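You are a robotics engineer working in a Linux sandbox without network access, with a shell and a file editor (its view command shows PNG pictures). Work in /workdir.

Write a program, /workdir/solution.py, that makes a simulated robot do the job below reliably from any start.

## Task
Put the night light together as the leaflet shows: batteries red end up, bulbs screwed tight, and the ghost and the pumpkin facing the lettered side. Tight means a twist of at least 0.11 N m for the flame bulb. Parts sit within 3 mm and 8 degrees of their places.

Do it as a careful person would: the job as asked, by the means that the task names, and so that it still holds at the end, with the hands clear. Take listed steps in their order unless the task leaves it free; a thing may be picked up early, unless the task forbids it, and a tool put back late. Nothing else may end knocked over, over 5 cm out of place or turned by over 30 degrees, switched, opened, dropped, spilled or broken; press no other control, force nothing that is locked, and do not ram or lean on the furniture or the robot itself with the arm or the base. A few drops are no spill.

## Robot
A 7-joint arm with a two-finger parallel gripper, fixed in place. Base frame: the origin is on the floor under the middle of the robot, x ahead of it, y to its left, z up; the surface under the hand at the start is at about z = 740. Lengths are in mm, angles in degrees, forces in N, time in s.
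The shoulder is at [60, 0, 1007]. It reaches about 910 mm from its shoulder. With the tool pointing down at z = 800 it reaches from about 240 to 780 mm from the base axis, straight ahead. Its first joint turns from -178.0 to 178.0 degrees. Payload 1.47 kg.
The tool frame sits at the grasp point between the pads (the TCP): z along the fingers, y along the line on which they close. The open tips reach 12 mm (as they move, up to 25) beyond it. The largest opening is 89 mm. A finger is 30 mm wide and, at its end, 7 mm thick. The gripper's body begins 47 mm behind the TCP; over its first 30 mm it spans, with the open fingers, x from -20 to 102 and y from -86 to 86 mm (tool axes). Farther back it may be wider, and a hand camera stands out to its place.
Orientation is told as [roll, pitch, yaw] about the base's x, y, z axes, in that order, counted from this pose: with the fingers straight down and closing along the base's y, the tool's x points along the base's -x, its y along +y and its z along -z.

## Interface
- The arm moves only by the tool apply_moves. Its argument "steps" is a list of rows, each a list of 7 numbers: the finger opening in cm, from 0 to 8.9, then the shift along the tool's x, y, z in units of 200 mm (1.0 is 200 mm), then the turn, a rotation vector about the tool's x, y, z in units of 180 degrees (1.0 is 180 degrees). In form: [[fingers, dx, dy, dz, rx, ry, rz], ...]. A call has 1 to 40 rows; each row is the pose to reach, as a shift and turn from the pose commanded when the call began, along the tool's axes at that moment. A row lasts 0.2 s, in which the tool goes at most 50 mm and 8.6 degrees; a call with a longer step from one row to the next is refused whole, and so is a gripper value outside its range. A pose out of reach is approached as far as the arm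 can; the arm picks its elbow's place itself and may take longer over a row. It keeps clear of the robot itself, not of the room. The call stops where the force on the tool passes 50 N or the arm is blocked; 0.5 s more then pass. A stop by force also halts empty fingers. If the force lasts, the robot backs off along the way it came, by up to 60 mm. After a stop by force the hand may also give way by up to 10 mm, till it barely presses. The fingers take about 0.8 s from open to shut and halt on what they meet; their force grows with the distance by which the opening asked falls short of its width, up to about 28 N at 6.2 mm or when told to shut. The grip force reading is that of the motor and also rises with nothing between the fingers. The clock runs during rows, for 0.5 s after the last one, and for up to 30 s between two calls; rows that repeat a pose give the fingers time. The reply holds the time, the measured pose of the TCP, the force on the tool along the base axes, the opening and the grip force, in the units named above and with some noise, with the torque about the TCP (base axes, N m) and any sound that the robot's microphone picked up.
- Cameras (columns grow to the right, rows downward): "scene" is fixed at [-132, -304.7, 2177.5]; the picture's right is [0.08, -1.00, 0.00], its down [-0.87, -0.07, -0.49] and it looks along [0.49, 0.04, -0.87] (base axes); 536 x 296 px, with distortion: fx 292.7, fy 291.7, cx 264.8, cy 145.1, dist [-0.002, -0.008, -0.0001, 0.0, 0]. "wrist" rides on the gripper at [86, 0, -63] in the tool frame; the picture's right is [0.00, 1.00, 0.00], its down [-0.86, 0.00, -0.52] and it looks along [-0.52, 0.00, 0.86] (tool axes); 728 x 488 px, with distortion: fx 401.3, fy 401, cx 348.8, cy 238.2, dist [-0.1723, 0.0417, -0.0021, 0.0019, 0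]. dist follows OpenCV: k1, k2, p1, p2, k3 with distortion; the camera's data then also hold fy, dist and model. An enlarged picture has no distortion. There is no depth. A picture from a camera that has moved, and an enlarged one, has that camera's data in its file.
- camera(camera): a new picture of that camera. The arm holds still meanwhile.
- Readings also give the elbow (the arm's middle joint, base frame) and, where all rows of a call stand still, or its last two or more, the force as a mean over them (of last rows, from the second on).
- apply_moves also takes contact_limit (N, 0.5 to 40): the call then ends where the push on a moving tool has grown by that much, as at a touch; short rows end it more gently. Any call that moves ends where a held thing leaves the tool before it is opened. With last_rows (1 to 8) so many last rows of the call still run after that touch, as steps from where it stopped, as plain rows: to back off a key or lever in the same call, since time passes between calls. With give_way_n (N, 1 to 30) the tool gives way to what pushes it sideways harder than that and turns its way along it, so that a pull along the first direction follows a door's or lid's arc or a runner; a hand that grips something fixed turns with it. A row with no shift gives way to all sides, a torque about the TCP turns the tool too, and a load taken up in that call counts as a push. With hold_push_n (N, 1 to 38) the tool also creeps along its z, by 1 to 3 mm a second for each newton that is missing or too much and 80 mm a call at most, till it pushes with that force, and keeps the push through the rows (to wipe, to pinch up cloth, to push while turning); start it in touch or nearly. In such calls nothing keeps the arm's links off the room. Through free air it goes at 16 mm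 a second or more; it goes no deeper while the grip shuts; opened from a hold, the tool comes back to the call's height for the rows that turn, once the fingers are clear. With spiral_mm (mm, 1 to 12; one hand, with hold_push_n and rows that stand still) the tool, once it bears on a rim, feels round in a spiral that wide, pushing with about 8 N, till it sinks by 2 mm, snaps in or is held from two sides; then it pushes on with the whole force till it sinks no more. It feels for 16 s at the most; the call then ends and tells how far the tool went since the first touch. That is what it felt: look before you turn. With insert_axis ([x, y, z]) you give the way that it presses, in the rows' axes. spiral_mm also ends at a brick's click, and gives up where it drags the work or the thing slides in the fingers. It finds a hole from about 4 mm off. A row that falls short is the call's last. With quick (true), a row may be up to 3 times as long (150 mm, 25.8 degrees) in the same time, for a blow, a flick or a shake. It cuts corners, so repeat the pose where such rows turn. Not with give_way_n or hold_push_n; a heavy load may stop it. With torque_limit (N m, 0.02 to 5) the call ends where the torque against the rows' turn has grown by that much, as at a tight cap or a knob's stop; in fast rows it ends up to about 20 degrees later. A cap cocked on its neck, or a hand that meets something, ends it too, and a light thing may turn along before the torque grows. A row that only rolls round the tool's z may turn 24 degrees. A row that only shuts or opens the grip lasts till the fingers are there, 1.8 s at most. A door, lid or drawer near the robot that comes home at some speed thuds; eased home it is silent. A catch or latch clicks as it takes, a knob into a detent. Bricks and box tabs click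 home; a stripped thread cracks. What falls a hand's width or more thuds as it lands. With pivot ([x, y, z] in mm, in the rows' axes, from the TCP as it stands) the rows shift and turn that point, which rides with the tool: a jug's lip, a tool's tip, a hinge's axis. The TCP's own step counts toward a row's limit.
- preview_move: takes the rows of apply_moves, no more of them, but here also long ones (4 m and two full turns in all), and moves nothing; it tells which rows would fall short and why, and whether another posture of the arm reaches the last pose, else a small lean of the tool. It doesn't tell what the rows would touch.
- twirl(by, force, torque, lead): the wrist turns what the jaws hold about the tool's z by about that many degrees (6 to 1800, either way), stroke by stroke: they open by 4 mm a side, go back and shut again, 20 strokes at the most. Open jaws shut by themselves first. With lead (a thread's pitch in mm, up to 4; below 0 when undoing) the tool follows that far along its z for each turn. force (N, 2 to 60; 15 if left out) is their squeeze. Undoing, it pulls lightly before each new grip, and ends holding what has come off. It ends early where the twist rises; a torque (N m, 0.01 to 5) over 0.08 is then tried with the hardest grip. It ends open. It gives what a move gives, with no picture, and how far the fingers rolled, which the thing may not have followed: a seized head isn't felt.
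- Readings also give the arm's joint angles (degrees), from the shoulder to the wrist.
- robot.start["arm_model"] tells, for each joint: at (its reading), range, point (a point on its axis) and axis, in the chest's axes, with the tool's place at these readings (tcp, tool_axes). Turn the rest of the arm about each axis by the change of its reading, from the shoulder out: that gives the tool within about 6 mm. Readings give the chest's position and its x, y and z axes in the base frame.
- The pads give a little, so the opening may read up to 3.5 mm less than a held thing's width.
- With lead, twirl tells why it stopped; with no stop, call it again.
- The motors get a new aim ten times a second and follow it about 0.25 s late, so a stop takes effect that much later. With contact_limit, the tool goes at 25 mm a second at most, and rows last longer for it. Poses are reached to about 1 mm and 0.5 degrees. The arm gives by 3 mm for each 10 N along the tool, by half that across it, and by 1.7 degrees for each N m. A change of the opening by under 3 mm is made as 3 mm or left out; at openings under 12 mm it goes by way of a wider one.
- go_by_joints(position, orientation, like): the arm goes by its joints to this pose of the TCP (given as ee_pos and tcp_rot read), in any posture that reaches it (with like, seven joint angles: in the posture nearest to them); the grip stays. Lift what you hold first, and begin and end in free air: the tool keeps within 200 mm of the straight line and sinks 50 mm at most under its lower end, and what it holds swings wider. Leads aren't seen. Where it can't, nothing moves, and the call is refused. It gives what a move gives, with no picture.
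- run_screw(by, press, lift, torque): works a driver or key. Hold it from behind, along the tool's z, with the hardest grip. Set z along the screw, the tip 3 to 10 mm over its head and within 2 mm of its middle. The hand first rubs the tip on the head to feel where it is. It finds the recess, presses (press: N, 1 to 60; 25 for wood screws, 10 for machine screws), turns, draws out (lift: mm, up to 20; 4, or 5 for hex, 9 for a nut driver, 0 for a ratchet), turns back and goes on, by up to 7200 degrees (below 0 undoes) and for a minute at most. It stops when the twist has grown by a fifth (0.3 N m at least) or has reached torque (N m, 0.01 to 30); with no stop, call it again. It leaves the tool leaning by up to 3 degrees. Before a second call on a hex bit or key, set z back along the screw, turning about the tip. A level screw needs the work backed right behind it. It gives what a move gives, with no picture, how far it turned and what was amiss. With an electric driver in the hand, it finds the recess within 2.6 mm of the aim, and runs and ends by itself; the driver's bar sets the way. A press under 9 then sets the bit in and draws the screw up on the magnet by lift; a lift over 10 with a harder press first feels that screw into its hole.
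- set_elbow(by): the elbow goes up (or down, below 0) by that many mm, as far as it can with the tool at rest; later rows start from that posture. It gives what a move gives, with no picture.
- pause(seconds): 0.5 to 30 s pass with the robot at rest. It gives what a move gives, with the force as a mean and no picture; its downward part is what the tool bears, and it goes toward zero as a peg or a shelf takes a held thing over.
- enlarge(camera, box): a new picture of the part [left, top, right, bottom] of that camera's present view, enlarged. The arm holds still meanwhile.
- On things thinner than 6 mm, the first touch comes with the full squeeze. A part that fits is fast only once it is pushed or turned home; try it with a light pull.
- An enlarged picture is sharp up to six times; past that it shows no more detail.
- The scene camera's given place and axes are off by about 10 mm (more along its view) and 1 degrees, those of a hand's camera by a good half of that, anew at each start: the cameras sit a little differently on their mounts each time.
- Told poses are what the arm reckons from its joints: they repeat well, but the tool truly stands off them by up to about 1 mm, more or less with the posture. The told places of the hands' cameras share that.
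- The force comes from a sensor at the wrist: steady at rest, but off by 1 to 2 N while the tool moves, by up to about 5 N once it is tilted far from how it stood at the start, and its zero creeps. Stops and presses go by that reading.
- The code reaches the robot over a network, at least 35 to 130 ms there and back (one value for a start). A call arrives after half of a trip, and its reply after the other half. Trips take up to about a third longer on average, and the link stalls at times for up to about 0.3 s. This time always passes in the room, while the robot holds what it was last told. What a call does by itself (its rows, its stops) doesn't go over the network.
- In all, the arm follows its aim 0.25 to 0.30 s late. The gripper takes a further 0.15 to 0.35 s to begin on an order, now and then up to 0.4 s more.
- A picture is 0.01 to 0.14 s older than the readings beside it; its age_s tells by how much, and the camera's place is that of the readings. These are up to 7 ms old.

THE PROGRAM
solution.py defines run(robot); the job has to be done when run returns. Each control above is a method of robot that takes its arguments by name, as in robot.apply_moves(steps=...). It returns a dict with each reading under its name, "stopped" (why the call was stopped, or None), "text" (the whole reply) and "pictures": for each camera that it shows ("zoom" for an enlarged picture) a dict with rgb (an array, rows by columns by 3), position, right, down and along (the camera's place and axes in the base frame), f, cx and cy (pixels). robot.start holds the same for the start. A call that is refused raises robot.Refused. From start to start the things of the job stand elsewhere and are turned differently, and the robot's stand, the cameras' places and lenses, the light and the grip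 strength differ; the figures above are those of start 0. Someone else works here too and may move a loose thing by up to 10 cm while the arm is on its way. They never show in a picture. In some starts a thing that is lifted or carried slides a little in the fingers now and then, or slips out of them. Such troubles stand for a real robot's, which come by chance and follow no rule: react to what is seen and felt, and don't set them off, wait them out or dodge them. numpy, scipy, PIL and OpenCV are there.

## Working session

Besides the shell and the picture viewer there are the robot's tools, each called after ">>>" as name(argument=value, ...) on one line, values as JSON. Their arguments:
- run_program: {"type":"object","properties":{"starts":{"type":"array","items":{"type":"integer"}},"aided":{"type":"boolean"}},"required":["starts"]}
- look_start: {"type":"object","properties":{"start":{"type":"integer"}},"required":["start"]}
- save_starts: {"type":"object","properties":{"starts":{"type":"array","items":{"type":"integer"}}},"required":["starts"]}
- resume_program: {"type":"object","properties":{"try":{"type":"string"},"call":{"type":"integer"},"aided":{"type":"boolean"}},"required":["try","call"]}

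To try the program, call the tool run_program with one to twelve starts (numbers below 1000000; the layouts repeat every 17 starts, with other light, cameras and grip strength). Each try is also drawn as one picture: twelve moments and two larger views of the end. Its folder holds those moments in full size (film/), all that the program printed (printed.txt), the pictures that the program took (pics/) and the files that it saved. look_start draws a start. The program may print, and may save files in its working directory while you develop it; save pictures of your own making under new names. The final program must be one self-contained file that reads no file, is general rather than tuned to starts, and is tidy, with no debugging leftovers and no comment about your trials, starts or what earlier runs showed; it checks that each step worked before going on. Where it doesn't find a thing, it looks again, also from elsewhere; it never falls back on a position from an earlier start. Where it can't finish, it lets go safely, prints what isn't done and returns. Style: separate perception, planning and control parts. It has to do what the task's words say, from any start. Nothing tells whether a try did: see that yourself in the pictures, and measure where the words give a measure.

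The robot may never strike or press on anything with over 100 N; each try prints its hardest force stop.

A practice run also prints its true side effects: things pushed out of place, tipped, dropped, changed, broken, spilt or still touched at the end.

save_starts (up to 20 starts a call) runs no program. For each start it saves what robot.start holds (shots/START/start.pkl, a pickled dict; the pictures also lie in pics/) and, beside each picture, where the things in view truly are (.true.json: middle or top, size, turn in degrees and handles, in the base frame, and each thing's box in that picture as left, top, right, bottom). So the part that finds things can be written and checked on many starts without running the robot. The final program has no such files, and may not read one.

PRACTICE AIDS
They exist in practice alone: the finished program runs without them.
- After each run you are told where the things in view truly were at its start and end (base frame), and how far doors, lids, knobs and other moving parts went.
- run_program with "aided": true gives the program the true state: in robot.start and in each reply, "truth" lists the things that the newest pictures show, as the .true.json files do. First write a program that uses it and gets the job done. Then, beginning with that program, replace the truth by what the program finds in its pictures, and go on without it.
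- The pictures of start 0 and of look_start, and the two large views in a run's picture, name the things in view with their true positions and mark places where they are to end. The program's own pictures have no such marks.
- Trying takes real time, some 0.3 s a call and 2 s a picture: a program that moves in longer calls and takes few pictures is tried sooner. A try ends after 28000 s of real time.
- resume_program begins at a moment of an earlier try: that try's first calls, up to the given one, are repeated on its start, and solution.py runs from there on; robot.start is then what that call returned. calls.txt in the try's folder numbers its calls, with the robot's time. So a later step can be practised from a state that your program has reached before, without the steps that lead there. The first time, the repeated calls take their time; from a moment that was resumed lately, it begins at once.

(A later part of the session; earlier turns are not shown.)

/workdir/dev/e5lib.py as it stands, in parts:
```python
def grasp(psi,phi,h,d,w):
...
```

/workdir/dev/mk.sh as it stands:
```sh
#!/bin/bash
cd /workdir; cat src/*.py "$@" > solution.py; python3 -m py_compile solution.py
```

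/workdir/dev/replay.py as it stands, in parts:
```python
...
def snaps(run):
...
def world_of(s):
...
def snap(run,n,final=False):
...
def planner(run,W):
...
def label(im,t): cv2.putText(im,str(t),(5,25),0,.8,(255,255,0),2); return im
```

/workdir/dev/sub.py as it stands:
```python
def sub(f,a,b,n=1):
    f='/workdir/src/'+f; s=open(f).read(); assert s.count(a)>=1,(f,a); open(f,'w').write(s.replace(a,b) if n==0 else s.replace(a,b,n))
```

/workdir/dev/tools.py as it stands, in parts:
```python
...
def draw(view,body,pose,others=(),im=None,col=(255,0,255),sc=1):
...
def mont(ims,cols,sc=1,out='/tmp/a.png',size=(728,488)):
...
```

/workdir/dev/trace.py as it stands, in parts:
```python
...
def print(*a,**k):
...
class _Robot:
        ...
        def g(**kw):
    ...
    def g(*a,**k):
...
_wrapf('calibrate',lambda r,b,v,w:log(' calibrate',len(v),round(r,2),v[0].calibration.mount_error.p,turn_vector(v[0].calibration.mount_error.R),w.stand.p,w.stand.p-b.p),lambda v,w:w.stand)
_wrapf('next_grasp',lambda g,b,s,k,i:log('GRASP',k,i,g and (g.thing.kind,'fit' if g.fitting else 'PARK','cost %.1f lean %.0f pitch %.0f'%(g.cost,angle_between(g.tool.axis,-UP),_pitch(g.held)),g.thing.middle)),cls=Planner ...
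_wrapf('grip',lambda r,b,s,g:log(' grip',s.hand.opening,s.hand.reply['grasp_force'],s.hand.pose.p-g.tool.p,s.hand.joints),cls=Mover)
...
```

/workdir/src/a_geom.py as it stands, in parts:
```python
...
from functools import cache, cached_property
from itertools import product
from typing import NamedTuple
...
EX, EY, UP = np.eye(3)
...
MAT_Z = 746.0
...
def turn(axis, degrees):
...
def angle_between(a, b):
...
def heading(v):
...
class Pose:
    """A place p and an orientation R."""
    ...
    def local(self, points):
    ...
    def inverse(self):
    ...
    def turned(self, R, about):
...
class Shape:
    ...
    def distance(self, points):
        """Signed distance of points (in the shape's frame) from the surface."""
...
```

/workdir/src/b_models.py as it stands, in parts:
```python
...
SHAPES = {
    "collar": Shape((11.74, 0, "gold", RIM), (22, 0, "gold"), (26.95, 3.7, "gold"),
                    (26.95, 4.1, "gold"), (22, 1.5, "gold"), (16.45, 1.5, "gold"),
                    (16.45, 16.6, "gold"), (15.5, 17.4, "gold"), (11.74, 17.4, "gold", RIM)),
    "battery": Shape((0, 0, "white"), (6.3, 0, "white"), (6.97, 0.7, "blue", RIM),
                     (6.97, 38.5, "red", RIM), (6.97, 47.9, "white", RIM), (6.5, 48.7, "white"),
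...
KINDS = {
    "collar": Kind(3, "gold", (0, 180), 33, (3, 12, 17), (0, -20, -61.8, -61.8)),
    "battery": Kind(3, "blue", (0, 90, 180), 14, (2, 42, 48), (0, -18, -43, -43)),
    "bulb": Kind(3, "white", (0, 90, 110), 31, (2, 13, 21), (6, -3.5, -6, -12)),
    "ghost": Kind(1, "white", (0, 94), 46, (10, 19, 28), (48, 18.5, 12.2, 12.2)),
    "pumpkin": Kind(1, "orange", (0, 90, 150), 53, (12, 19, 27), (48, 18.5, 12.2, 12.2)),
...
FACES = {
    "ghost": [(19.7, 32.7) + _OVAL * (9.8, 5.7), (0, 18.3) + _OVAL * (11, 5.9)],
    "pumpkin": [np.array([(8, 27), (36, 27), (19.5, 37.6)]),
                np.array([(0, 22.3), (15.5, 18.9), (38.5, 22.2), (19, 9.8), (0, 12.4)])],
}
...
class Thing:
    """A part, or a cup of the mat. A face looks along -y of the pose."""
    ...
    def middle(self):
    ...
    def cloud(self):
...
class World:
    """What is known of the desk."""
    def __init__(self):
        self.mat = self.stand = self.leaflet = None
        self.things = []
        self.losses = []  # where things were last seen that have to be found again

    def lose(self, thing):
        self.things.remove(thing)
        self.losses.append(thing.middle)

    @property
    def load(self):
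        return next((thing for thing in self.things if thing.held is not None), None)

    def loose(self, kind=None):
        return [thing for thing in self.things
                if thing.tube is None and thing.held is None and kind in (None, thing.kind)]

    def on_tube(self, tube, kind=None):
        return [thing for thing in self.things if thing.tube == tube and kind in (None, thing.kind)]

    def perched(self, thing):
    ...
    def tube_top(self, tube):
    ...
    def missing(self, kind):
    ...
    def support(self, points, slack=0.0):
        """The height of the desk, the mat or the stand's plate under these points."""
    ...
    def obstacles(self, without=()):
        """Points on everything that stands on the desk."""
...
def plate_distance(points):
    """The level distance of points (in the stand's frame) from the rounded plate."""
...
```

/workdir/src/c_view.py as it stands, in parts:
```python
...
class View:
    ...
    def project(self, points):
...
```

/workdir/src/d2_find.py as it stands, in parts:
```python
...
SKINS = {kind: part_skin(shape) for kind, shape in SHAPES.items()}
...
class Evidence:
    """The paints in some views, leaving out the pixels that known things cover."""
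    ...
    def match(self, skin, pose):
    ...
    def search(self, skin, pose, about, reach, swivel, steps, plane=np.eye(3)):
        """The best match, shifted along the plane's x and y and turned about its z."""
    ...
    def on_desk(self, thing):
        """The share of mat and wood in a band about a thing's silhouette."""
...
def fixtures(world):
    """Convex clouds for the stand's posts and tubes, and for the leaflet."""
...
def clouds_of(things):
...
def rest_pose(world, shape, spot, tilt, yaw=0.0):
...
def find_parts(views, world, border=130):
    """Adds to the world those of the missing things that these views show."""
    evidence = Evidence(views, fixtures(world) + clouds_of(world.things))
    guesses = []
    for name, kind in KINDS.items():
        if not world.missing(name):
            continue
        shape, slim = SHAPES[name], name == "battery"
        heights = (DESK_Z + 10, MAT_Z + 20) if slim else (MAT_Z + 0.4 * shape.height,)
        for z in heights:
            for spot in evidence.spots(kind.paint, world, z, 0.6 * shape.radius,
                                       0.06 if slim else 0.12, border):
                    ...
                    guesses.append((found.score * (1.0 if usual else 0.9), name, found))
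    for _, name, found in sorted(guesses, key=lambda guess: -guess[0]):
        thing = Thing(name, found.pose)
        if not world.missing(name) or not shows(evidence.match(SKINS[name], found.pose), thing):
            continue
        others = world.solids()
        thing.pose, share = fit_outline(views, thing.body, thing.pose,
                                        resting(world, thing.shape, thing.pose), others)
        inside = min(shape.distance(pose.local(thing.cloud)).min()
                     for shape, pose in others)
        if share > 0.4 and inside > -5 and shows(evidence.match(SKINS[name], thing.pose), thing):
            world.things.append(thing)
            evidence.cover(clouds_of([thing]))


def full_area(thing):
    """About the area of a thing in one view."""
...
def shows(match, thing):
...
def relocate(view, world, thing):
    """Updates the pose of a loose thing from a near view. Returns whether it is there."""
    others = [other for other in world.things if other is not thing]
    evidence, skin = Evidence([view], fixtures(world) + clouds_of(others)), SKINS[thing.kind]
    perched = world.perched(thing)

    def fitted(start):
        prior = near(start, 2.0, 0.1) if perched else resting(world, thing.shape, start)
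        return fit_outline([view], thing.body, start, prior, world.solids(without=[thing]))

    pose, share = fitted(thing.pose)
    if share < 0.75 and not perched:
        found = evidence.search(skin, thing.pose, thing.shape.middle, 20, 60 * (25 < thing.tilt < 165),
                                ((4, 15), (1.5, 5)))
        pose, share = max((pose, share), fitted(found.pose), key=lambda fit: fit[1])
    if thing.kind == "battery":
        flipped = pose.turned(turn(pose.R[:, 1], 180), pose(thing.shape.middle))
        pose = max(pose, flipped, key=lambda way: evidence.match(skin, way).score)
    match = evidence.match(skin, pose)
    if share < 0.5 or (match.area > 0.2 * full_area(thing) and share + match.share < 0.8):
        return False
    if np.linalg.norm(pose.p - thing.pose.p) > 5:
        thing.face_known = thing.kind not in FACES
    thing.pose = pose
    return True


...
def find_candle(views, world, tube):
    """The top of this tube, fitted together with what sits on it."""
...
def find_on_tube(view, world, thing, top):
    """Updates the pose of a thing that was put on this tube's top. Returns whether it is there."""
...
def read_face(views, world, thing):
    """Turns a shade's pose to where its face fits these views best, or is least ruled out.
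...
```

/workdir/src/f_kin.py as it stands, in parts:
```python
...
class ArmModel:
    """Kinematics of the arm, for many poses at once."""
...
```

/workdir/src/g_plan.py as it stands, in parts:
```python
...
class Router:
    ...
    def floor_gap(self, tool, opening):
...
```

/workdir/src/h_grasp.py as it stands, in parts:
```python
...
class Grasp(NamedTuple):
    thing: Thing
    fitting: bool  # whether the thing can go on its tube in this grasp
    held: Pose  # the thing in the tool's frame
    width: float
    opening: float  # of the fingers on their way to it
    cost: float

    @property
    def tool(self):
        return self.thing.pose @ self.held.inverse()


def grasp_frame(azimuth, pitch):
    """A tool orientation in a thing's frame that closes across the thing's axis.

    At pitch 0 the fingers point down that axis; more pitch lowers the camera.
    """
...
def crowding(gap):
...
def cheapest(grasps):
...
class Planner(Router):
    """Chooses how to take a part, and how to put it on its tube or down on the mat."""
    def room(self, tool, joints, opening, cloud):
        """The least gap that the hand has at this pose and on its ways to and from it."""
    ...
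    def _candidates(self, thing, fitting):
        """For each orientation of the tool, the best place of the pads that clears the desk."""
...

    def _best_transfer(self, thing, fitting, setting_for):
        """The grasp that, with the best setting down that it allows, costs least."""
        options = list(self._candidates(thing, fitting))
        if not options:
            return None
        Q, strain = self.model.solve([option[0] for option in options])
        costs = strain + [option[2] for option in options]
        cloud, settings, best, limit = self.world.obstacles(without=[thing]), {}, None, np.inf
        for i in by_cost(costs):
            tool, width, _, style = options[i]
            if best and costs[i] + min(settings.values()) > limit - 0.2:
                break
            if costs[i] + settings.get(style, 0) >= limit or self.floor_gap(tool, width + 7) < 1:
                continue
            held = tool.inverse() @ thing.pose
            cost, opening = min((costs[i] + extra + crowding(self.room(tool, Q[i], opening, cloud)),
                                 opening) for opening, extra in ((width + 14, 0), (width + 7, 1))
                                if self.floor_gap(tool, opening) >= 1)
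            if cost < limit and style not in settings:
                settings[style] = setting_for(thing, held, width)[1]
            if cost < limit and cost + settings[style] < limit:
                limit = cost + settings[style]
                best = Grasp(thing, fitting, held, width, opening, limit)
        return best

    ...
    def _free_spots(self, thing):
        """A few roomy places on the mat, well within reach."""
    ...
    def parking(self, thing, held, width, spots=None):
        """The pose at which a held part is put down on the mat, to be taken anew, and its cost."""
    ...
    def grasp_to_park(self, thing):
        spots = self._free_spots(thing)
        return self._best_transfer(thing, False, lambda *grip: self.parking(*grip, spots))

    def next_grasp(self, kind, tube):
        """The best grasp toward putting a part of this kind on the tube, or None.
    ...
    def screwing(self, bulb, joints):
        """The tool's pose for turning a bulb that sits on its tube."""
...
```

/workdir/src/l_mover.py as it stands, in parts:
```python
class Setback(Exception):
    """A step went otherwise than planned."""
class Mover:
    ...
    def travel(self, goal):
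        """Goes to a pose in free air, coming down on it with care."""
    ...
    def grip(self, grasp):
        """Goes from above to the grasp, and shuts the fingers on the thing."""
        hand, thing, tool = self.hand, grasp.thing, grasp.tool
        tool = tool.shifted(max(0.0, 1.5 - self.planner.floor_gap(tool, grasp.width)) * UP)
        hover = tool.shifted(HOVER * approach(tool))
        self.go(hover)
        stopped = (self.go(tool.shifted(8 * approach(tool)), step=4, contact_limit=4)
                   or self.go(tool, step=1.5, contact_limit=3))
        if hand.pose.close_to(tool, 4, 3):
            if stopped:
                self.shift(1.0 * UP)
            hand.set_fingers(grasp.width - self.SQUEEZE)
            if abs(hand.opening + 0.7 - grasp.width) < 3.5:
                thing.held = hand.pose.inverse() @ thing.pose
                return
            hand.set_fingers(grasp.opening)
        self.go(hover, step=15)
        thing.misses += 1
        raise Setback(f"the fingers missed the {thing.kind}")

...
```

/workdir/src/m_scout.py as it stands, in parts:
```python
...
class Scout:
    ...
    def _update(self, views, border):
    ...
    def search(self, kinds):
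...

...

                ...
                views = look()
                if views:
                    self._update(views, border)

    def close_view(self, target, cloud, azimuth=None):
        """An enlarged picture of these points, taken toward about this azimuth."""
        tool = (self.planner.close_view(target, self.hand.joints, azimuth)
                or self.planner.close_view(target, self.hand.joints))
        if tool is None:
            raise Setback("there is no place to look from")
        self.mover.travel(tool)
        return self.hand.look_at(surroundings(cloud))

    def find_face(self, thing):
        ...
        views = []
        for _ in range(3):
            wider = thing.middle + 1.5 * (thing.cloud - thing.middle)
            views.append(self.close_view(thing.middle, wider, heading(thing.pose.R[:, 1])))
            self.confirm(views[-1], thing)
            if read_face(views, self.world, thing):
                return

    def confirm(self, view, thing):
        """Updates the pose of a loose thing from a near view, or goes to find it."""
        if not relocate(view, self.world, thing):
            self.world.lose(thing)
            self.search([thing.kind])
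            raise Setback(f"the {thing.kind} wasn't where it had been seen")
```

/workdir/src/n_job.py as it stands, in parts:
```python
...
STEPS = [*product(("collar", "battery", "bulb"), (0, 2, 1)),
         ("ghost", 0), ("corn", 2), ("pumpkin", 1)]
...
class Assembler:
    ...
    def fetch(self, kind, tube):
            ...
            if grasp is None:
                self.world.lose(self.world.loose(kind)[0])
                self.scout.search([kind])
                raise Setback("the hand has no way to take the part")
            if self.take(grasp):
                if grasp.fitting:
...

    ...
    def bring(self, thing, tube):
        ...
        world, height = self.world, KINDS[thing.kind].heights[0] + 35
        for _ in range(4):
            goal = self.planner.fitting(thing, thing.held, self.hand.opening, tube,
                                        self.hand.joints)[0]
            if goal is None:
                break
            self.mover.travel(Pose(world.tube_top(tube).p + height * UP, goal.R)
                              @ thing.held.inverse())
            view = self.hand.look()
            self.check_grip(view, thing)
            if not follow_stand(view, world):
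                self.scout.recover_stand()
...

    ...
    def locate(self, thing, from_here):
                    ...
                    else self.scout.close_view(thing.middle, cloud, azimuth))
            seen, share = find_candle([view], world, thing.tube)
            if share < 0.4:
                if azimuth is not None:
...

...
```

```bash
cd /workdir; export OMP_NUM_THREADS=1 OPENBLAS_NUM_THREADS=1; cat > /tmp/t.py <<'EOF'
exec(open('/workdir/dev/replay.py').read())
import re
ims=[]
for r in ['015_start14','014_start10','015_start1','015_start11']:
    L=open(f'/workdir/runs/{r}/dev.log').read().split('\n'); o=[]
    for l in L:
        m=re.match(r'\s*(\d+).* relocate (\w+) (\w+) (\S+)',l)
        if not m or int(m[1])>470: continue
        n=int(m[1]); v,W=snap(r,n); t=min(W.loose(m[2]),key=lambda t:np.linalg.norm(t.middle-v.eye)); ok=relocate(v,W,t)
        ev=Evidence([v],fixtures(W)+clouds_of([x for x in W.things if x is not t])); mt=ev.match(SKINS[t.kind],t.pose)
        o.append(f'{m[2][:3]} {m[4]}/{mt.share:.2f}')
        if float(m[4])<0.7 and ok:
            u=v.project(t.middle).astype(int); im=draw(v,t.body,t.pose,sc=3); x,y=np.clip(u*3-[270,180],0,None); ims.append(label(im[y:y+360,x:x+540].copy(),f'{r[9:]} {n}'))
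    print(r,', '.join(o))
mont(ims[:6],3,0.65)
EOF
python3 /tmp/t.py
```

```text
015_start14 col 0.85/0.72, col 0.84/0.71, col 0.77/0.78, col 0.86/0.81, bat 0.56/0.28, bat 0.76/0.67, bat 0.66/0.65, bat 0.79/0.78, bul 1.0/0.91, bul 0.86/0.96, bul 0.94/0.83, bul 0.97/0.92, gho 1.0/0.88, gho 1.0/0.98, gho 0.99/0.87, cor 0.97/0.94, pum 0.78/0.85, pum 0.82/0.77, pum 0.79/0.84
014_start10 col 0.83/0.73, col 0.87/0.74, col 0.92/0.80, bat 0.9/0.00, bat 0.74/0.60, bat 0.65/0.19, bul 0.97/0.96, bul 1.0/0.95, bul 0.98/0.88, bul 0.95/0.92, gho 1.0/0.93, gho 0.98/0.94, cor 0.1/-0.99, cor 0.94/0.89, pum 0.86/0.76, pum 0.81/0.83, pum 0.94/0.89
015_start1 col 0.85/0.81, col 0.85/0.74, col 0.85/0.78, bat 0.87/0.58, bat 0.77/0.34, bat 0.9/0.66, bul 1.0/0.95, bul 0.96/0.00, bul 1.0/0.95, bul 0.96/0.86, bul 1.0/0.98, bul 0.97/0.95, bul 0.88/0.96, bul 0.93/0.96, gho 1.0/0.89, gho 1.0/0.98, gho 1.0/0.92, cor 0.98/0.94, pum 0.83/0.75, pum 0.81/0.83
015_start11 col 0.8/0.77, col 0.81/0.75, col 0.87/0.79, bat 0.94/0.00, bat 0.67/0.29, bul 1.0/0.95, bul 0.92/0.96, gho 1.0/0.93, gho 0.99/0.94, cor 0.99/0.93
```

View /tmp/a.png

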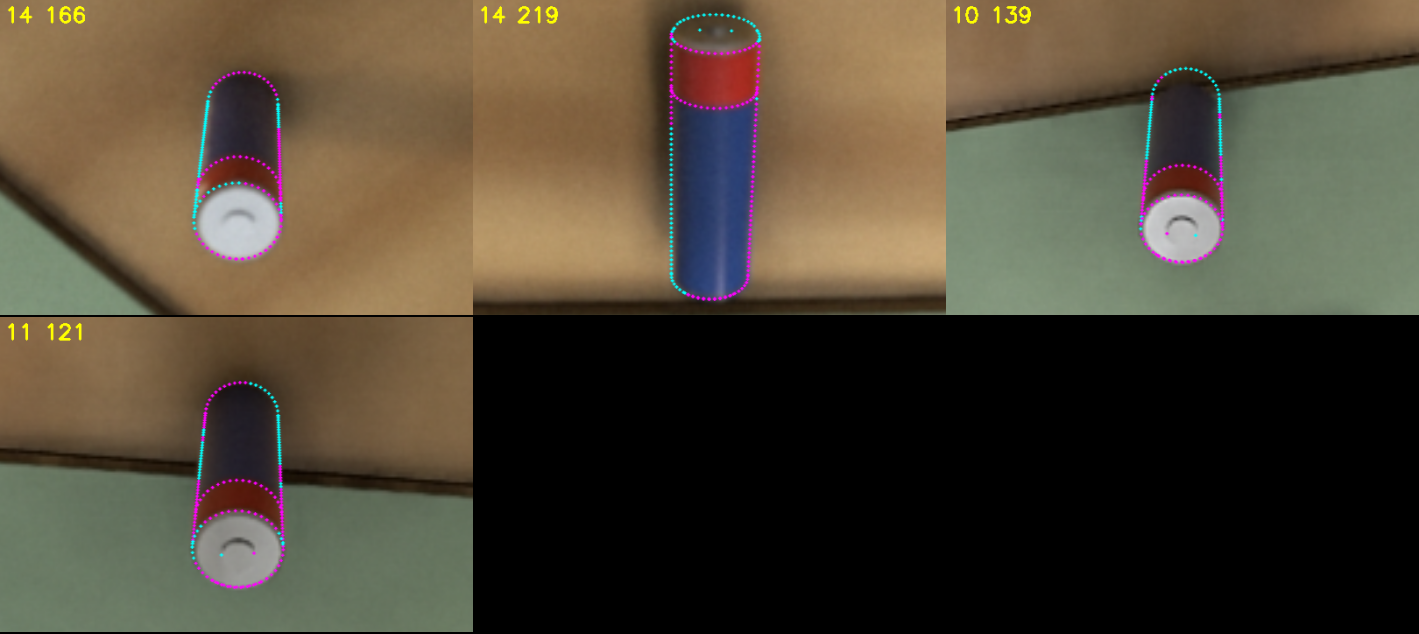

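```bash
cd /workdir; cat > /tmp/ed.py <<'EOF'
exec(open('/workdir/dev/sub.py').read())
sub('d2_find.py','''        inside = min(shape.distance(pose.local(thing.cloud)).min()
                     for shape, pose in others)
        if share > 0.4 and inside > -5 and shows(evidence.match(SKINS[name], thing.pose), thing):
''','''        inside = min(shape.distance(pose.local(thing.cloud)).min() for shape, pose in others)
        if (share > (0.42 if name == "battery" else 0.55) and inside > -5
                and evidence.on_desk(thing) > 0.65
                and shows(evidence.match(SKINS[name], thing.pose), thing)):
''')
sub('d2_find.py','evidence = Evidence(views, fixtures(world) + clouds_of(world.things))\n    guesses','evidence = Evidence(views, fixtures(world) + clouds_of(world.things + world.decoys))\n    guesses')
sub('d2_find.py','if share < 0.5 or (match.area > 0.2 * full_area(thing) and share + match.share < 0.8):','if share < 0.4 or (match.area > 0.2 * full_area(thing) and share + match.share < 0.6):')
sub('b_models.py','''        self.losses = []  # where things were last seen that have to be found again

    def lose(self, thing):
        self.things.remove(thing)
        self.losses.append(thing.middle)
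''','''        self.losses = []  # where things were last seen that have to be found again
        self.doubts = []  # things that a nearer look didn't bear out

    def lose(self, thing):
        self.things.remove(thing)
        self.losses.append(thing.middle)

    def doubt(self, thing):
        self.lose(thing)
        self.doubts.append(thing)

    @property
    def decoys(self):
        """What was doubted twice in the same place."""
        return [a for a, b in combinations(self.doubts, 2)
                if np.linalg.norm(a.middle - b.middle) < 15]
''')
sub('a_geom.py','from itertools import product','from itertools import combinations, product')
sub('m_scout.py','''                if views:
                    self._update(views, border)
''','''                if views:
                    self._update(views, border)
        if any(world.missing(kind) for kind in kinds):
            world.doubts.clear()
''')
sub('m_scout.py','''            self.world.lose(thing)
            self.search([thing.kind])
            raise Setback(f"the {thing.kind} wasn't where it had been seen")
''','''            self.give_up(thing, "wasn't where it had been seen")

    def give_up(self, thing, reason):
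        """Drops what is known of a loose thing, and searches for it anew."""
        self.world.doubt(thing)
        self.search([thing.kind])
        raise Setback(f"the {thing.kind} {reason}")
''')
sub('m_scout.py','''    def close_view(self, target, cloud, azimuth=None):
        """An enlarged picture of these points, taken toward about this azimuth."""
        tool = (self.planner.close_view(target, self.hand.joints, azimuth)
                or self.planner.close_view(target, self.hand.joints))
        if tool is None:
            raise Setback("there is no place to look from")
        self.mover.travel(tool)
''','''    def close_view(self, target, cloud, azimuth):
        """An enlarged picture of these points, taken toward about this azimuth; or None."""
        tool = (self.planner.close_view(target, self.hand.joints, azimuth)
                or self.planner.close_view(target, self.hand.joints))
        if tool is None:
            return None
        self.mover.travel(tool)
''')
sub('m_scout.py','''        for _ in range(3):
            wider = thing.middle + 1.5 * (thing.cloud - thing.middle)
            views.append(self.close_view(thing.middle, wider, heading(thing.pose.R[:, 1])))
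            self.confirm(views[-1], thing)
            if read_face(views, self.world, thing):
                return
''','''        for _ in range(4):
            wider = thing.middle + 1.5 * (thing.cloud - thing.middle)
            view = self.close_view(thing.middle, wider, heading(thing.pose.R[:, 1]))
            if view is None:
                return
            self.confirm(view, thing)
            views.append(view)
            if read_face(views, self.world, thing):
                return
''')
sub('n_job.py','''                self.world.lose(self.world.loose(kind)[0])
                self.scout.search([kind])
                raise Setback("the hand has no way to take the part")
''','''                self.scout.give_up(self.world.loose(kind)[0], "is out of the hand's reach")
''')
# skewed grasps
sub('h_grasp.py','''    opening: float  # of the fingers on their way to it
    cost: float

    @property
    def tool(self):
        return self.thing.pose @ self.held.inverse()
''','''    opening: float  # of the fingers on their way to it
    skew: float  # by which the closing fingers turn a lying thing
    cost: float

    @property
    def tool(self):
        return skewed(self.thing, self.skew) @ self.held.inverse()


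def skewed(thing, skew):
    return thing.pose.turned(turn(UP, skew), thing.middle)
''')
sub('h_grasp.py','''    def _best_transfer(self, thing, fitting, setting_for):
        """The grasp that, with the best setting down that it allows, costs least."""
        options = list(self._candidates(thing, fitting))
''','''    def _best_transfer(self, thing, fitting, setting_for, skew=0.0):
        """The grasp that, with the best setting down that it allows, costs least."""
        pose, slack = skewed(thing, skew), abs(np.sin(np.radians(skew))) * thing.shape.height
        options = list(self._candidates(Thing(thing.kind, pose), fitting))
''')
sub('h_grasp.py','''costs = strain + [option[2] for option in options]''','''costs = strain + abs(skew) / 8 + [option[2] for option in options]''')
sub('h_grasp.py','''            if costs[i] + settings.get(style, 0) >= limit or self.floor_gap(tool, width + 7) < 1:
                continue
            held = tool.inverse() @ thing.pose
            cost, opening = min((costs[i] + extra + crowding(self.room(tool, Q[i], opening, cloud)),
                                 opening) for opening, extra in ((width + 14, 0), (width + 7, 1))
                                if self.floor_gap(tool, opening) >= 1)
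''','''            if costs[i] + settings.get(style, 0) >= limit:
                continue
            cost, opening = min(
                ((costs[i] + extra + crowding(self.room(tool, Q[i], opening, cloud)), opening)
                 for opening, extra in ((width + slack + 14, 0), (width + slack + 7, 1))
                 if self.floor_gap(tool, opening) >= 1), default=(np.inf, None))
            held = tool.inverse() @ pose
''')
sub('h_grasp.py','best = Grasp(thing, fitting, held, width, opening, limit)','best = Grasp(thing, fitting, held, width, opening, skew, limit)')
sub('h_grasp.py','''        spots = self._free_spots(thing)
        return self._best_transfer(thing, False, lambda *grip: self.parking(*grip, spots))
''','''        """In a narrow place, the fingers may meet a lying part askew."""
        spots, best = self._free_spots(thing), None
        for skew in (0, 15, -15, 30, -30) if 60 < thing.tilt < 120 else (0,):
            if best is None or best.cost > 5 + abs(skew) / 8:
                best = cheapest([best, self._best_transfer(
                    thing, False, lambda *grip: self.parking(*grip, spots), skew)])
        return best
''')
sub('l_mover.py','thing.held = hand.pose.inverse() @ thing.pose','thing.pose = skewed(thing, grasp.skew)\n                thing.held = hand.pose.inverse() @ thing.pose')
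sub('n_job.py','''            seen, share = find_candle([view], world, thing.tube)
            if share < 0.4:''','''            if view is None:
                continue
            seen, share = find_candle([view], world, thing.tube)
            if share < 0.4:''')
s=open('/workdir/dev/trace.py').read()
s=s.replace("'cost %.1f lean %.0f pitch %.0f'%(g.cost,","'cost %.1f skew %d lean %.0f pitch %.0f'%(g.cost,g.skew,")
open('/workdir/dev/trace.py','w').write(s)
EOF
python3 /tmp/ed.py; sed -n '/def locate/,/def require/p' src/n_job.py; export OMP_NUM_THREADS=1 OPENBLAS_NUM_THREADS=1; cat > /tmp/t.py <<'EOF'
exec(open('/workdir/dev/replay.py').read())
import time
r='015_start11'
for s in snaps(r)['states']:
  if s['n'] in (137,141,145):
    W=world_of(s); P=planner(r,W); t0=time.time(); g=P.next_grasp('battery',1)
    print(g and (g.fitting,g.cost,g.skew,g.opening,angle_between(g.tool.axis,-UP),g.held.p),time.time()-t0)
EOF
python3 /tmp/t.py
```

```text
    def locate(self, thing, from_here):
        """Finds a part on its tube, and its face; if need be from several sides."""
        world, ahead = self.world, heading(self.world.stand.R[:, 1])
        for azimuth in [None] * from_here + [ahead, ahead + 40, ahead - 40]:
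            top = world.tube_top(thing.tube)
            cloud = np.vstack([thing.cloud, top(TUBE.cloud)])
            view = (self.hand.look_at(surroundings(cloud)) if azimuth is None
                    else self.scout.close_view(thing.middle, cloud, azimuth))
            if view is None:
                continue
            seen, share = find_candle([view], world, thing.tube)
            if share < 0.4:
                if azimuth is not None:
                    self.scout.recover_stand()
                continue
            world.move_stand(world.stand.shifted(seen.p - top.p))
            if find_on_tube(view, world, thing, seen) and (
                    thing.kind not in FACES or read_face([view], world, thing)):
                return
        if thing.kind in FACES and find_on_tube(view, world, thing, seen):
            thing.face_known = False
            self.require(thing, False, "doesn't show its face")
        world.lose(thing)
        raise Setback(f"the {thing.kind} isn't on its tube")

    def require(self, thing, condition, otherwise):
(False, np.float64(8.865331874767604), 15, np.float64(40.940952255126035), np.float64(8.229396898301276), array([13.  ,  0.  , 22.96])) 21.201757669448853
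(False, np.float64(8.283142336619301), 15, np.float64(40.940952255126035), np.float64(8.035366139810815), array([17.  , -0.  , 22.96])) 9.906521320343018
(False, np.float64(8.946111054632429), 15, np.float64(40.940952255126035), np.float64(8.204411886597278), array([13.  ,  0.  , 22.96])) 16.943148612976074
```

```bash
cd /workdir; cat > /tmp/ed.py <<'EOF'
exec(open('/workdir/dev/sub.py').read())
sub('n_job.py','''        world, ahead = self.world, heading(self.world.stand.R[:, 1])
        for azimuth in [None] * from_here''','''        world, ahead, present = self.world, heading(self.world.stand.R[:, 1]), False
        for azimuth in [None] * from_here''')
sub('n_job.py','''            if find_on_tube(view, world, thing, seen) and (
                    thing.kind not in FACES or read_face([view], world, thing)):
                return
        if thing.kind in FACES and find_on_tube(view, world, thing, seen):
            thing.face_known = False
''','''            if find_on_tube(view, world, thing, seen):
                present = True
                if thing.kind not in FACES or read_face([view], world, thing):
                    return
        if present:
            thing.face_known = False
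''')
EOF
python3 /tmp/ed.py; ls shots/0 shots/0/pics; python3 - <<'EOF'
import json,glob,numpy as np
for s in range(17):
    T=[]
    for f in sorted(glob.glob(f'/workdir/shots/{s}/pics/*.true.json')+glob.glob(f'/workdir/shots/{s}/*.true.json')):
        d=json.load(open(f)); d=d if isinstance(d,list) else d.get('things',d)
        for t in d:
            if 'centre' in t and not any(x['name']==t['name'] and np.allclose(x['centre'],t['centre'],atol=2) for x in T): T.append(t)
    b=[t for t in T if 'board' in t['name']]
    if not b: print(s,'no board',[t['name'] for t in T]); continue
    b=b[0]; a=np.radians(b['yaw']); R=np.array([[np.cos(a),np.sin(a)],[-np.sin(a),np.cos(a)]]); c=np.array(b['centre'][:2])
    if (R@c)[1]<0: R=-R; a+=np.pi
    L=lambda t:(R@(np.array(t['centre'][:2])-c)).round().astype(int).tolist()
    st=[t for t in T if 'stand' in t['name']][0]
    print(s,'mat',c.round(),round((np.degrees(a)+180)%360-180),'stand',L(st),round((st['yaw']-np.degrees(a)+180)%360-180),' '.join('%s%s%s'%(t['name'].split()[-1][:3] if 'shade' not in t['name'] else t['name'][:3],str(L(t)).replace(' ',''),'' if t.get('tilt',0)<5 else '/%d'%t['tilt']) for t in T if any(k in t['name'] for k in('collar','battery','bulb','shade','leaflet'))))
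EOF
```

```text
shots/0:
pics
start.pkl

shots/0/pics:
000_scene.json
000_scene.png
000_scene.true.json
000_wrist.json
000_wrist.png
000_wrist.true.json
0 mat [501. 204.] -45 stand [71, 13] -87 col[-79,4] bat[-32,69] col[-357,-101] bat[-444,-79] col[-303,16] bat[-297,-96] gho[360,-114] pum[-28,146] can[379,96] bul[163,-77]/90 bul[288,209]/110 bul[412,-44]/90
1 mat [515. 236.] -46 stand [-24, 92] 18 col[-92,-54] bat[-193,-119] col[-353,143] bat[-298,-39] col[-413,-9] bat[-406,-105] gho[508,60] pum[111,-79] can[257,-114] bul[220,29]/90 bul[315,-77]/90 bul[285,149]/90
2 mat [431. 275.] -45 stand [10, -112] -15 col[-115,16] bat[-181,-96] col[-293,-106] bat[-453,-150] col[-393,154] bat[-239,54] gho[289,148] pum[34,113] can[421,-21] bul[164,132]/90 bul[369,68]/90 bul[292,49]/90 lea[-55,314]
3 mat [ 402. -206.] -90 stand [-62, 113] 2 col[-62,-49] bat[70,-49] bat[-260,157] col[-373,137] gho[485,-118] pum[204,19] can[377,115] bul[101,-101]/90 bul[275,142]/90 bul[312,32]/90
4 no board ['candle stand', 'drip collar', 'battery', 'drip collar', 'battery', 'drip collar', 'battery', 'ghost shade', 'pumpkin shade', 'candy corn shade', 'flame bulb', 'flame bulb', 'flame bulb']
5 mat [ 449. -110.] -90 stand [0, 60] 0 col[-208,-61] bat[-201,126] col[-379,144] col[-385,-94] bat[-455,-60] gho[259,-16] pum[54,-35] can[317,105] bul[168,37]/90 bul[461,-13]/90 bul[419,184]/90
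6 mat [395. 310.] -45 stand [0, 61] 0 col[-127,-45] bat[-164,109] col[-436,66]/14 bat[-249,24] col[-316,46] bat[-462,-22] gho[419,88] pum[184,7] can[340,155] bul[162,-77]/90 bul[474,-83]/110 bul[313,88]/90 lea[27,322]
7 mat [ 449. -210.] -90 stand [-15, 109] -11 col[-135,-61] bat[-193,-87] col[-297,-53] bat[-341,142] col[-237,143] bat[-442,42] gho[487,-33] pum[131,-10] can[409,-56] bul[105,-87]/90 bul[345,162]/90 bul[242,-92]/90
8 mat [ 439. -107.] -91 stand [-7, -112] 24 col[-206,-4] bat[-18,95] col[-278,143] bat[-406,10] col[-399,-51] bat[-388,64] gho[400,194] pum[70,50] can[403,-49] bul[219,-83]/90 bul[240,194]/90 bul[298,-84]/90
9 mat [436. 270.] -45 stand [0, 59] 0 col[-60,-46] bat[-373,48] gho[445,-28]/11 pum[115,-57] can[286,-57] bul[223,-65]/90 bul[412,132]/90 bul[493,101]/90
10 no board ['candle stand', 'drip collar', 'battery', 'drip collar', 'battery', 'drip collar', 'battery', 'ghost shade', 'pumpkin shade', 'candy corn shade', 'flame bulb', 'flame bulb', 'flame bulb']
11 mat [431. 275.] -45 stand [-42, 66] -8 col[-18,-54] bat[-32,192]/90 col[-303,-69] bat[-361,-99] col[-344,164]/15 bat[-441,33] gho[407,94] pum[170,-78] can[342,-45] bul[87,-28]/90 bul[343,193]/90 bul[470,-54]/90 lea[-63,320]
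12 mat [474. 310.] -44 stand [-26, 106] 172 col[-91,-70] bat[-221,-105] col[-326,-18] bat[-448,61] col[-377,-109] bat[-461,-58] gho[346,113] pum[150,-94] can[244,54] bul[155,125]/90 bul[253,124]/90 bul[429,149]/90
13 mat [463. 232.] -45 stand [-33, 92] -163 col[-136,-36] bat[-231,42] col[-367,-66] bat[-425,80] col[-291,-101] bat[-274,122] gho[279,182]/8 pum[211,-34] can[368,156] bul[209,-117]/90 bul[364,33]/90 bul[412,-41]/90
14 mat [542. 229.] -43 stand [27, 92] 161 col[-200,21] bat[-127,-85] col[-285,-3] bat[-477,-71] col[-404,-118] bat[-235,194]/90 gho[324,150] pum[49,-94] can[242,-8] bul[158,-36]/90 bul[390,-109]/90 bul[243,-83]/90
15 mat [ 399. -210.] -90 stand [0, 60] 0 col[32,-71] bat[-85,195]/90 col[-308,-49] bat[-400,114] col[-393,-102] bat[-348,147] gho[425,-3] pum[141,-107] can[378,-121] bul[232,92]/90 bul[345,204]/110 bul[329,-55]/90
16 mat [325. 381.] -45 stand [-1, 60] 0 col[-123,-69] bat[-107,158] col[-250,-117] bat[-326,114] col[-407,165]/14 bat[-266,44] gho[292,83] pum[5,-81] can[349,-45] bul[225,71]/90 bul[368,199]/110 lea[-42,288]
```

```bash
cd /workdir; cat > dev/t_stress.py <<'EOF'
exec(open('/workdir/dev/replay.py').read())
import time
ST=pickle.load(open('/workdir/shots/0/start.pkl','rb')); MODEL=ArmModel(ST); MOUNT=planner('014_start10',World()).mount
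LAYS=[(501,204,-45,71,13,-87),(515,236,-46,-24,92,18),(431,275,-45,10,-112,-15),(402,-206,-90,-62,113,2),(449,-110,-90,0,60,0),(395,310,-45,0,61,0),(449,-210,-90,-15,109,-11),(439,-107,-91,-7,-112,24),(436,270,-45,0,59,0),(431,275,-45,-42,66,-8),(474,310,-44,-26,106,172),(463,232,-45,-33,92,-163),(542,229,-43,27,92,161),(399,-210,-90,0,60,0),(325,381,-45,-1,60,0)]
XR={'collar':(-440,40),'battery':(-480,70),'bulb':(80,490),'ghost':(250,510),'pumpkin':(-30,210),'corn':(240,420)}
def layout(seed):
    g=np.random.default_rng(seed); a=LAYS[g.integers(len(LAYS))]; b=LAYS[g.integers(len(LAYS))]; W=World()
    W.mat=Pose([a[0],a[1],MAT_Z],turn(UP,a[2])); W.stand=W.mat@Pose([b[3],b[4],0],turn(UP,b[5]+g.uniform(-8,8)))
    W.leaflet=W.mat@Pose([g.uniform(-70,30),g.uniform(205,228),-6],turn(UP,g.uniform(-8,8)))
    for k in range(3):
        p=W.mat([-250-60*k,90,0]); W.things.append(Thing('cup',Pose(p)))
    for kind,(lo,hi) in XR.items():
        for _ in range(KINDS[kind].count):
            while True:
                p=W.mat([g.uniform(lo,hi),g.uniform(-120,200),0]); tilt=90 if kind=='bulb' or (kind=='battery' and g.random()<.25) else 0
                t=Thing(kind,rest_pose(W,SHAPES[kind],p,tilt,g.uniform(0,360))); t.face_known=True
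                if np.ptp(W.support(t.cloud,2))>0 or np.hypot(*p[:2])>915 or np.hypot(*p[:2])<290: continue
                c=W.obstacles(); c=c[c[:,2]<800]
                if W.leaflet.local(t.cloud)[:,1].max()>0 and abs(W.leaflet.local(p)[0])<240: continue
                if np.linalg.norm(c[:,None,:2]-t.cloud[None,::9,:2],axis=2).min()>12 and plate_distance(W.stand.local(t.cloud)).min()>8: break
            W.things.append(t)
    return W
def simulate(W):
    PL=Planner(MODEL,W,MOUNT); o=[]
    for kind,tube in STEPS:
        for n in range(5):
            t0=time.time(); g=PL.next_grasp(kind,tube); dt=time.time()-t0
            if g is None: o.append(f'STUCK {kind}{tube} '+str([(W.mat.local(t.middle)[:2].round().tolist(),round(np.hypot(*t.middle[:2])),round(t.tilt)) for t in W.loose(kind)])); W.things.remove(W.loose(kind)[0]); break
            t=g.thing
            if g.cost>9 or t.kind!=kind or g.skew or dt>25: o.append(f'{kind}{tube}:{t.kind} {"fit" if g.fitting else "park"} c{g.cost:.0f} s{g.skew} {dt:.0f}s')
            if g.fitting:
                t.tube=tube; t.pose=W.tube_top(tube)@Pose(KINDS[kind].heights[3]*UP)
                if kind=='bulb' and PL.screwing(t,np.zeros(7)) is None: o.append('NOSCREW')
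                if kind in FACES and PL.close_view(t.middle,np.zeros(7),heading(W.stand.R[:,1])) is None: o.append('NOVIEW')
                break
            t.pose=PL.parking(t,g.held,g.width)[0]; t.parked=True
        else: o.append(f'LOOP {kind}{tube}'); W.things.remove(W.loose(kind)[0])
    return o
if len(sys.argv)>2:
    for seed in eval(sys.argv[2]) if sys.argv[1]=='l' else range(*map(int,sys.argv[1:])):
        t0=time.time(); W=layout(seed); print(seed,simulate(W),'%.0fs'%(time.time()-t0),flush=True)
EOF
export OMP_NUM_THREADS=1 OPENBLAS_NUM_THREADS=1; timeout 300 python3 dev/t_stress.py 0 3 && dev/mk.sh dev/trace.py; nohup python3 dev/t_stress.py 3 90 > /tmp/stress0.txt 2>&1 &
```

```text
0 [] 9s
1 [] 12s
2 [] 9s
```

>>> run_program(starts=[4,11,14,2,8,13], aided=true)

```text
start 4: the program ran to its end; ended at 980 s after 374 calls; force stops 0; side effects: none; picture: runs/017_start4/film.png
truly, at the start (base frame, mm): candle stand middle [538.0, -147.0, 809.0], turned 100.0 degrees; drip collar middle [375.0, -124.0, 755.0], turned -178.0 degrees; battery middle [622.0, 30.0, 765.0], turned -152.0 degrees; drip collar middle [332.0, 129.0, 755.0], turned 80.0 degrees; battery middle [645.0, 177.0, 747.0], turned -90.0 degrees; drip collar middle [415.0, 263.0, 755.0], turned 159.0 degrees; battery middle [336.0, 255.0, 771.0], turned -103.0 degrees; ghost shade middle [413.0, -423.0, 776.0], turned 126.0 degrees; pumpkin shade middle [363.0, -208.0, 774.0], turned 92.0 degrees; candy corn shade middle [592.0, -435.0, 777.0], turned 158.0 degrees; flame bulb middle [455.0, -330.0, 761.0], turned 37.0 degrees; flame bulb middle [631.0, -508.0, 755.0], turned -153.0 degrees; flame bulb middle [586.0, -577.0, 761.0], turned -158.0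 degrees
truly, at the end (base frame, mm): candle stand middle [538.0, -146.0, 809.0], turned 100.0 degrees; drip collar middle [524.0, -67.0, 795.0], turned -166.0 degrees; drip collar middle [538.0, -145.0, 820.0], turned 44.0 degrees; drip collar middle [552.0, -224.0, 795.0], turned 70.0 degrees; ghost shade middle [552.0, -225.0, 890.0], turned 99.0 degrees; pumpkin shade middle [538.0, -146.0, 913.0], turned 98.0 degrees; candy corn shade middle [525.0, -67.0, 891.0], turned -174.0 degrees; flame bulb middle [552.0, -224.0, 866.0], turned -95.0 degrees; flame bulb middle [538.0, -146.0, 891.0], turned 154.0 degrees; flame bulb middle [525.0, -67.0, 866.0], turned 65.0 degrees; lamp board middle [449.0, -160.0, 751.0], turned -90.0 degrees; night light leaflet middle [756.0, -232.0, 873.0], turned -89.0 degrees
The night light is put together.

start 11: the program ran to its end; ended at 1064 s after 377 calls; force stops 0; side effects: none; picture: runs/017_start11/film.png
truly, at the start (base frame, mm): candle stand middle [448.0, 352.0, 809.0], turned -53.0 degrees; drip collar middle [380.0, 250.0, 755.0], turned -124.0 degrees; battery middle [544.0, 433.0, 747.0], turned 137.0 degrees; drip collar middle [168.0, 441.0, 755.0], turned 38.0 degrees; battery middle [106.0, 460.0, 771.0], turned 100.0 degrees; drip collar middle [304.0, 634.0, 754.0], turned -120.0 degrees; battery middle [142.0, 610.0, 765.0], turned 138.0 degrees; ghost shade middle [785.0, 54.0, 776.0], turned 53.0 degrees; pumpkin shade middle [496.0, 100.0, 774.0], turned 75.0 degrees; candy corn shade middle [641.0, 1.0, 777.0], turned -134.0 degrees; flame bulb middle [473.0, 194.0, 761.0], turned -6.0 degrees; flame bulb middle [810.0, 169.0, 755.0], turned 16.0 degrees; flame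 bulb middle [725.0, -95.0, 755.0], turned 180.0 degrees; lamp board middle [431.0, 275.0, 751.0], turned -45.0 degrees; night light leaflet middle [613.0, 546.0, 873.0], turned -53.0 degrees
truly, at the end (base frame, mm): candle stand middle [448.0, 351.0, 809.0], turned -53.0 degrees; drip collar middle [400.0, 415.0, 795.0], turned -116.0 degrees; drip collar middle [496.0, 288.0, 795.0], turned 14.0 degrees; drip collar middle [447.0, 351.0, 820.0], turned -141.0 degrees; ghost shade middle [400.0, 415.0, 890.0], turned -55.0 degrees; pumpkin shade middle [448.0, 351.0, 914.0], turned -54.0 degrees; candy corn shade middle [495.0, 287.0, 891.0], turned -97.0 degrees; flame bulb middle [496.0, 287.0, 866.0], turned -48.0 degrees; flame bulb middle [448.0, 351.0, 891.0], turned 161.0 degrees; flame bulb middle [400.0, 415.0, 866.0], turned 128.0 degrees; lamp board middle [431.0, 275.0, 751.0], turned -45.0 degrees; night light leaflet middle [613.0, 546.0, 873.0], turned -53.0 degrees
The night light is put together.

start 14: the program ran to its end; ended at 1043 s after 382 calls; force stops 0; side effects: none; picture: runs/017_start14/film.png
truly, at the start (base frame, mm): candle stand middle [624.0, 278.0, 809.0], turned 118.0 degrees; drip collar middle [410.0, 381.0, 755.0], turned 177.0 degrees; battery middle [391.0, 253.0, 771.0], turned 46.0 degrees; drip collar middle [332.0, 421.0, 755.0], turned -43.0 degrees; battery middle [145.0, 502.0, 765.0], turned -20.0 degrees; drip collar middle [166.0, 418.0, 755.0], turned 104.0 degrees; battery middle [502.0, 531.0, 747.0], turned 135.0 degrees; ghost shade middle [881.0, 118.0, 776.0], turned -139.0 degrees; pumpkin shade middle [514.0, 127.0, 774.0], turned 26.0 degrees; candy corn shade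 middle [713.0, 58.0, 777.0], turned -180.0 degrees; flame bulb middle [633.0, 95.0, 761.0], turned 79.0 degrees; flame bulb middle [753.0, -117.0, 761.0], turned 11.0 degrees; flame bulb middle [663.0, 3.0, 761.0], turned -55.0 degrees; lamp board middle [542.0, 229.0, 751.0], turned -43.0 degrees
truly, at the end (base frame, mm): candle stand middle [625.0, 279.0, 809.0], turned 118.0 degrees; drip collar middle [587.0, 350.0, 795.0], turned 159.0 degrees; drip collar middle [663.0, 209.0, 795.0], turned -117.0 degrees; drip collar middle [625.0, 279.0, 820.0], turned 50.0 degrees; ghost shade middle [662.0, 208.0, 890.0], turned 122.0 degrees; pumpkin shade middle [625.0, 279.0, 913.0], turned 118.0 degrees; candy corn shade middle [588.0, 349.0, 891.0], turned -152.0 degrees; flame bulb middle [587.0, 350.0, 866.0], turned 147.0 degrees; flame bulb middle [625.0, 279.0, 891.0], turned -100.0 degrees; flame bulb middle [663.0, 208.0, 866.0], turned -89.0 degrees; lamp board middle [542.0, 229.0, 751.0], turned -43.0 degrees
The night light is put together.

start 2: the program ran to its end; ended at 997 s after 398 calls; force stops 0; side effects: none; picture: runs/017_start2/film.png
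truly, at the start (base frame, mm): candle stand middle [359.0, 189.0, 809.0], turned -60.0 degrees; drip collar middle [361.0, 368.0, 755.0], turned 55.0 degrees; battery middle [235.0, 335.0, 771.0], turned 48.0 degrees; drip collar middle [149.0, 407.0, 755.0], turned 28.0 degrees; battery middle [5.0, 489.0, 765.0], turned 134.0 degrees; drip collar middle [262.0, 662.0, 755.0], turned 127.0 degrees; battery middle [300.0, 482.0, 771.0], turned 88.0 degrees; ghost shade middle [740.0, 175.0, 776.0], turned -133.0 degrees; pumpkin shade middle [535.0, 331.0, 774.0], turned -50.0 degrees; candy corn shade middle [714.0, -37.0, 777.0], turned 151.0 degrees; flame bulb middle [640.0, 252.0, 761.0], turned -173.0 degrees; flame bulb middle [740.0, 62.0, 761.0], turned -117.0 degrees; flame bulb middle [672.0, 103.0, 761.0], turned -63.0 degrees; lamp board middle [431.0, 275.0, 751.0], turned -45.0 degrees; night light leaflet middle [614.0, 536.0, 873.0], turned -41.0 degrees
truly, at the end (base frame, mm): candle stand middle [359.0, 189.0, 809.0], turned -61.0 degrees; drip collar middle [398.0, 119.0, 795.0], turned 24.0 degrees; drip collar middle [319.0, 258.0, 795.0], turned -48.0 degrees; drip collar middle [359.0, 188.0, 820.0], turned 72.0 degrees; ghost shade middle [319.0, 258.0, 890.0], turned -61.0 degrees; pumpkin shade middle [358.0, 189.0, 913.0], turned -58.0 degrees; candy corn shade middle [399.0, 119.0, 891.0], turned -180.0 degrees; flame bulb middle [398.0, 119.0, 866.0], turned -59.0 degrees; flame bulb middle [359.0, 189.0, 891.0], turned 71.0 degrees; flame bulb middle [319.0, 258.0, 866.0], turned 148.0 degrees; lamp board middle [431.0, 275.0, 751.0], turned -45.0 degrees
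The night light is put together.

start 8: the program ran to its end; ended at 1629 s after 893 calls; force stops 0; side effects: none; picture: runs/017_start8/film.png
truly, at the start (base frame, mm): candle stand middle [327.0, -98.0, 809.0], turned -67.0 degrees; drip collar middle [439.0, 99.0, 755.0], turned -137.0 degrees; battery middle [534.0, -91.0, 771.0], turned -89.0 degrees; drip collar middle [587.0, 168.0, 755.0], turned -63.0 degrees; battery middle [456.0, 299.0, 771.0], turned -142.0 degrees; drip collar middle [395.0, 293.0, 755.0], turned 60.0 degrees; battery middle [510.0, 280.0, 771.0], turned -16.0 degrees; ghost shade middle [626.0, -510.0, 770.0], turned 7.0 degrees; pumpkin shade middle [488.0, -178.0, 774.0], turned 85.0 degrees; candy corn shade middle [383.0, -509.0, 777.0], turned 154.0 degrees; flame bulb middle [352.0, -325.0, 761.0], turned -107.0 degrees; flame bulb middle [629.0, -350.0, 755.0], turned -81.0 degrees; flame bulb middle [350.0, -403.0, 761.0], turned -117.0 degrees; lamp board middle [439.0, -107.0, 751.0], turned -91.0 degrees
truly, at the end (base frame, mm): candle stand middle [326.0, -99.0, 809.0], turned -67.0 degrees; drip collar middle [326.0, -99.0, 820.0], turned -175.0 degrees; drip collar middle [295.0, -25.0, 795.0], turned -116.0 degrees; drip collar middle [358.0, -173.0, 795.0], turned -7.0 degrees; battery middle [357.0, -173.0, 829.0], turned -95.0 degrees; ghost shade middle [296.0, -25.0, 890.0], turned -65.0 degrees; pumpkin shade middle [327.0, -99.0, 914.0], turned -67.0 degrees; flame bulb middle [295.0, -25.0, 866.0], turned 83.0 degrees; flame bulb middle [629.0, -350.0, 755.0], turned -81.0 degrees; flame bulb middle [326.0, -99.0, 891.0], turned 66.0 degrees; lamp board middle [439.0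, -107.0, 751.0], turned -91.0 degrees
battery, right tube: the battery isn't seated
battery, right tube: the battery wasn't where it had been seen
battery, right tube: the battery doesn't go on
battery, right tube: the battery doesn't go on
battery, right tube: the battery doesn't go on
battery, right tube: the battery doesn't go on
battery, right tube: the battery doesn't go on
battery, right tube: the battery doesn't go on
battery, right tube: the battery doesn't go on
battery, right tube: the battery doesn't go on
Not done: battery on the right tube, bulb on the right tube, corn on the right tube

start 13: the program ran to its end; ended at 793 s after 355 calls; force stops 0; side effects: none; picture: runs/017_start13/film.png
truly, at the start (base frame, mm): candle stand middle [505.0, 320.0, 809.0], turned 152.0 degrees; drip collar middle [341.0, 303.0, 755.0], turned -19.0 degrees; battery middle [329.0, 425.0, 771.0], turned 31.0 degrees; drip collar middle [157.0, 445.0, 755.0], turned 41.0 degrees; battery middle [219.0, 589.0, 771.0], turned 55.0 degrees; drip collar middle [186.0, 366.0, 755.0], turned 28.0 degrees; battery middle [356.0, 512.0, 771.0], turned 81.0 degrees; ghost shade middle [789.0, 163.0, 773.0], turned -103.0 degrees; pumpkin shade middle [588.0, 59.0, 774.0], turned 16.0 degrees; candy corn shade middle [833.0, 82.0, 777.0], turned 74.0 degrees; flame bulb middle [528.0, 1.0, 761.0], turned -119.0 degrees; flame bulb middle [744.0, -2.0, 761.0], turned 1.0 degrees; flame bulb middle [725.0, -88.0, 761.0], turned -49.0 degrees; lamp board middle [463.0, 232.0, 751.0], turned -45.0 degrees
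truly, at the end (base frame, mm): candle stand middle [505.0, 318.0, 809.0], turned 151.0 degrees; drip collar middle [576.0, 280.0, 795.0], turned -33.0 degrees; battery middle [575.0, 279.0, 829.0], turned -13.0 degrees; drip collar middle [505.0, 319.0, 820.0], turned -3.0 degrees; battery middle [219.0, 589.0, 771.0], turned 55.0 degrees; drip collar middle [435.0, 357.0, 795.0], turned 14.0 degrees; battery middle [356.0, 512.0, 771.0], turned 81.0 degrees; ghost shade middle [789.0, 163.0, 773.0], turned -103.0 degrees; pumpkin shade middle [588.0, 59.0, 774.0], turned 16.0 degrees; candy corn shade middle [833.0, 82.0, 777.0], turned 74.0 degrees; flame bulb middle [531.0, 0.0, 762.0], turned -30.0 degrees; flame bulb middle [744.0, 2.0, 762.0], turned 89.0 degrees; flame bulb middle [726.0, -86.0, 762.0], turned 40.0 degrees; lamp board middle [463.0, 232.0, 751.0], turned -45.0 degrees; night light leaflet middle [670.0, 504.0, 873.0], turned -40.0 degrees
battery, left tube: the battery isn't seated
battery, left tube: the fingers missed the battery
battery, left tube: the fingers missed the battery
battery, left tube: the fingers missed the battery
battery, left tube: the fingers missed the battery
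battery, left tube: the fingers missed the battery
battery, left tube: the fingers missed the battery
battery, left tube: the fingers missed the battery
battery, left tube: the fingers missed the battery
battery, left tube: the fingers missed the battery
battery, right tube: the fingers missed the battery
battery, right tube: the fingers missed the battery
battery, right tube: the fingers missed the battery
battery, right tube: the fingers missed the battery
battery, right tube: the fingers missed the battery
battery, right tube: the fingers missed the battery
battery, right tube: the fingers missed the battery
battery, right tube: the fingers missed the battery
battery, right tube: the fingers missed the battery
battery, right tube: the fingers missed the battery
battery, middle tube: the fingers missed the battery
battery, middle tube: the fingers missed the battery
battery, middle tube: the fingers missed the battery
battery, middle tube: the fingers missed the battery
battery, middle tube: the fingers missed the battery
battery, middle tube: the fingers missed the battery
battery, middle tube: the fingers missed the battery
battery, middle tube: the fingers missed the battery
battery, middle tube: the fingers missed the battery
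battery, middle tube: the fingers missed the battery
Not done: battery on the left tube, battery on the right tube, battery on the middle tube, bulb on the left tube, bulb on the right tube, bulb on the middle tube, ghost on the left tube, corn on the right tube, pumpkin on the middle tube
```

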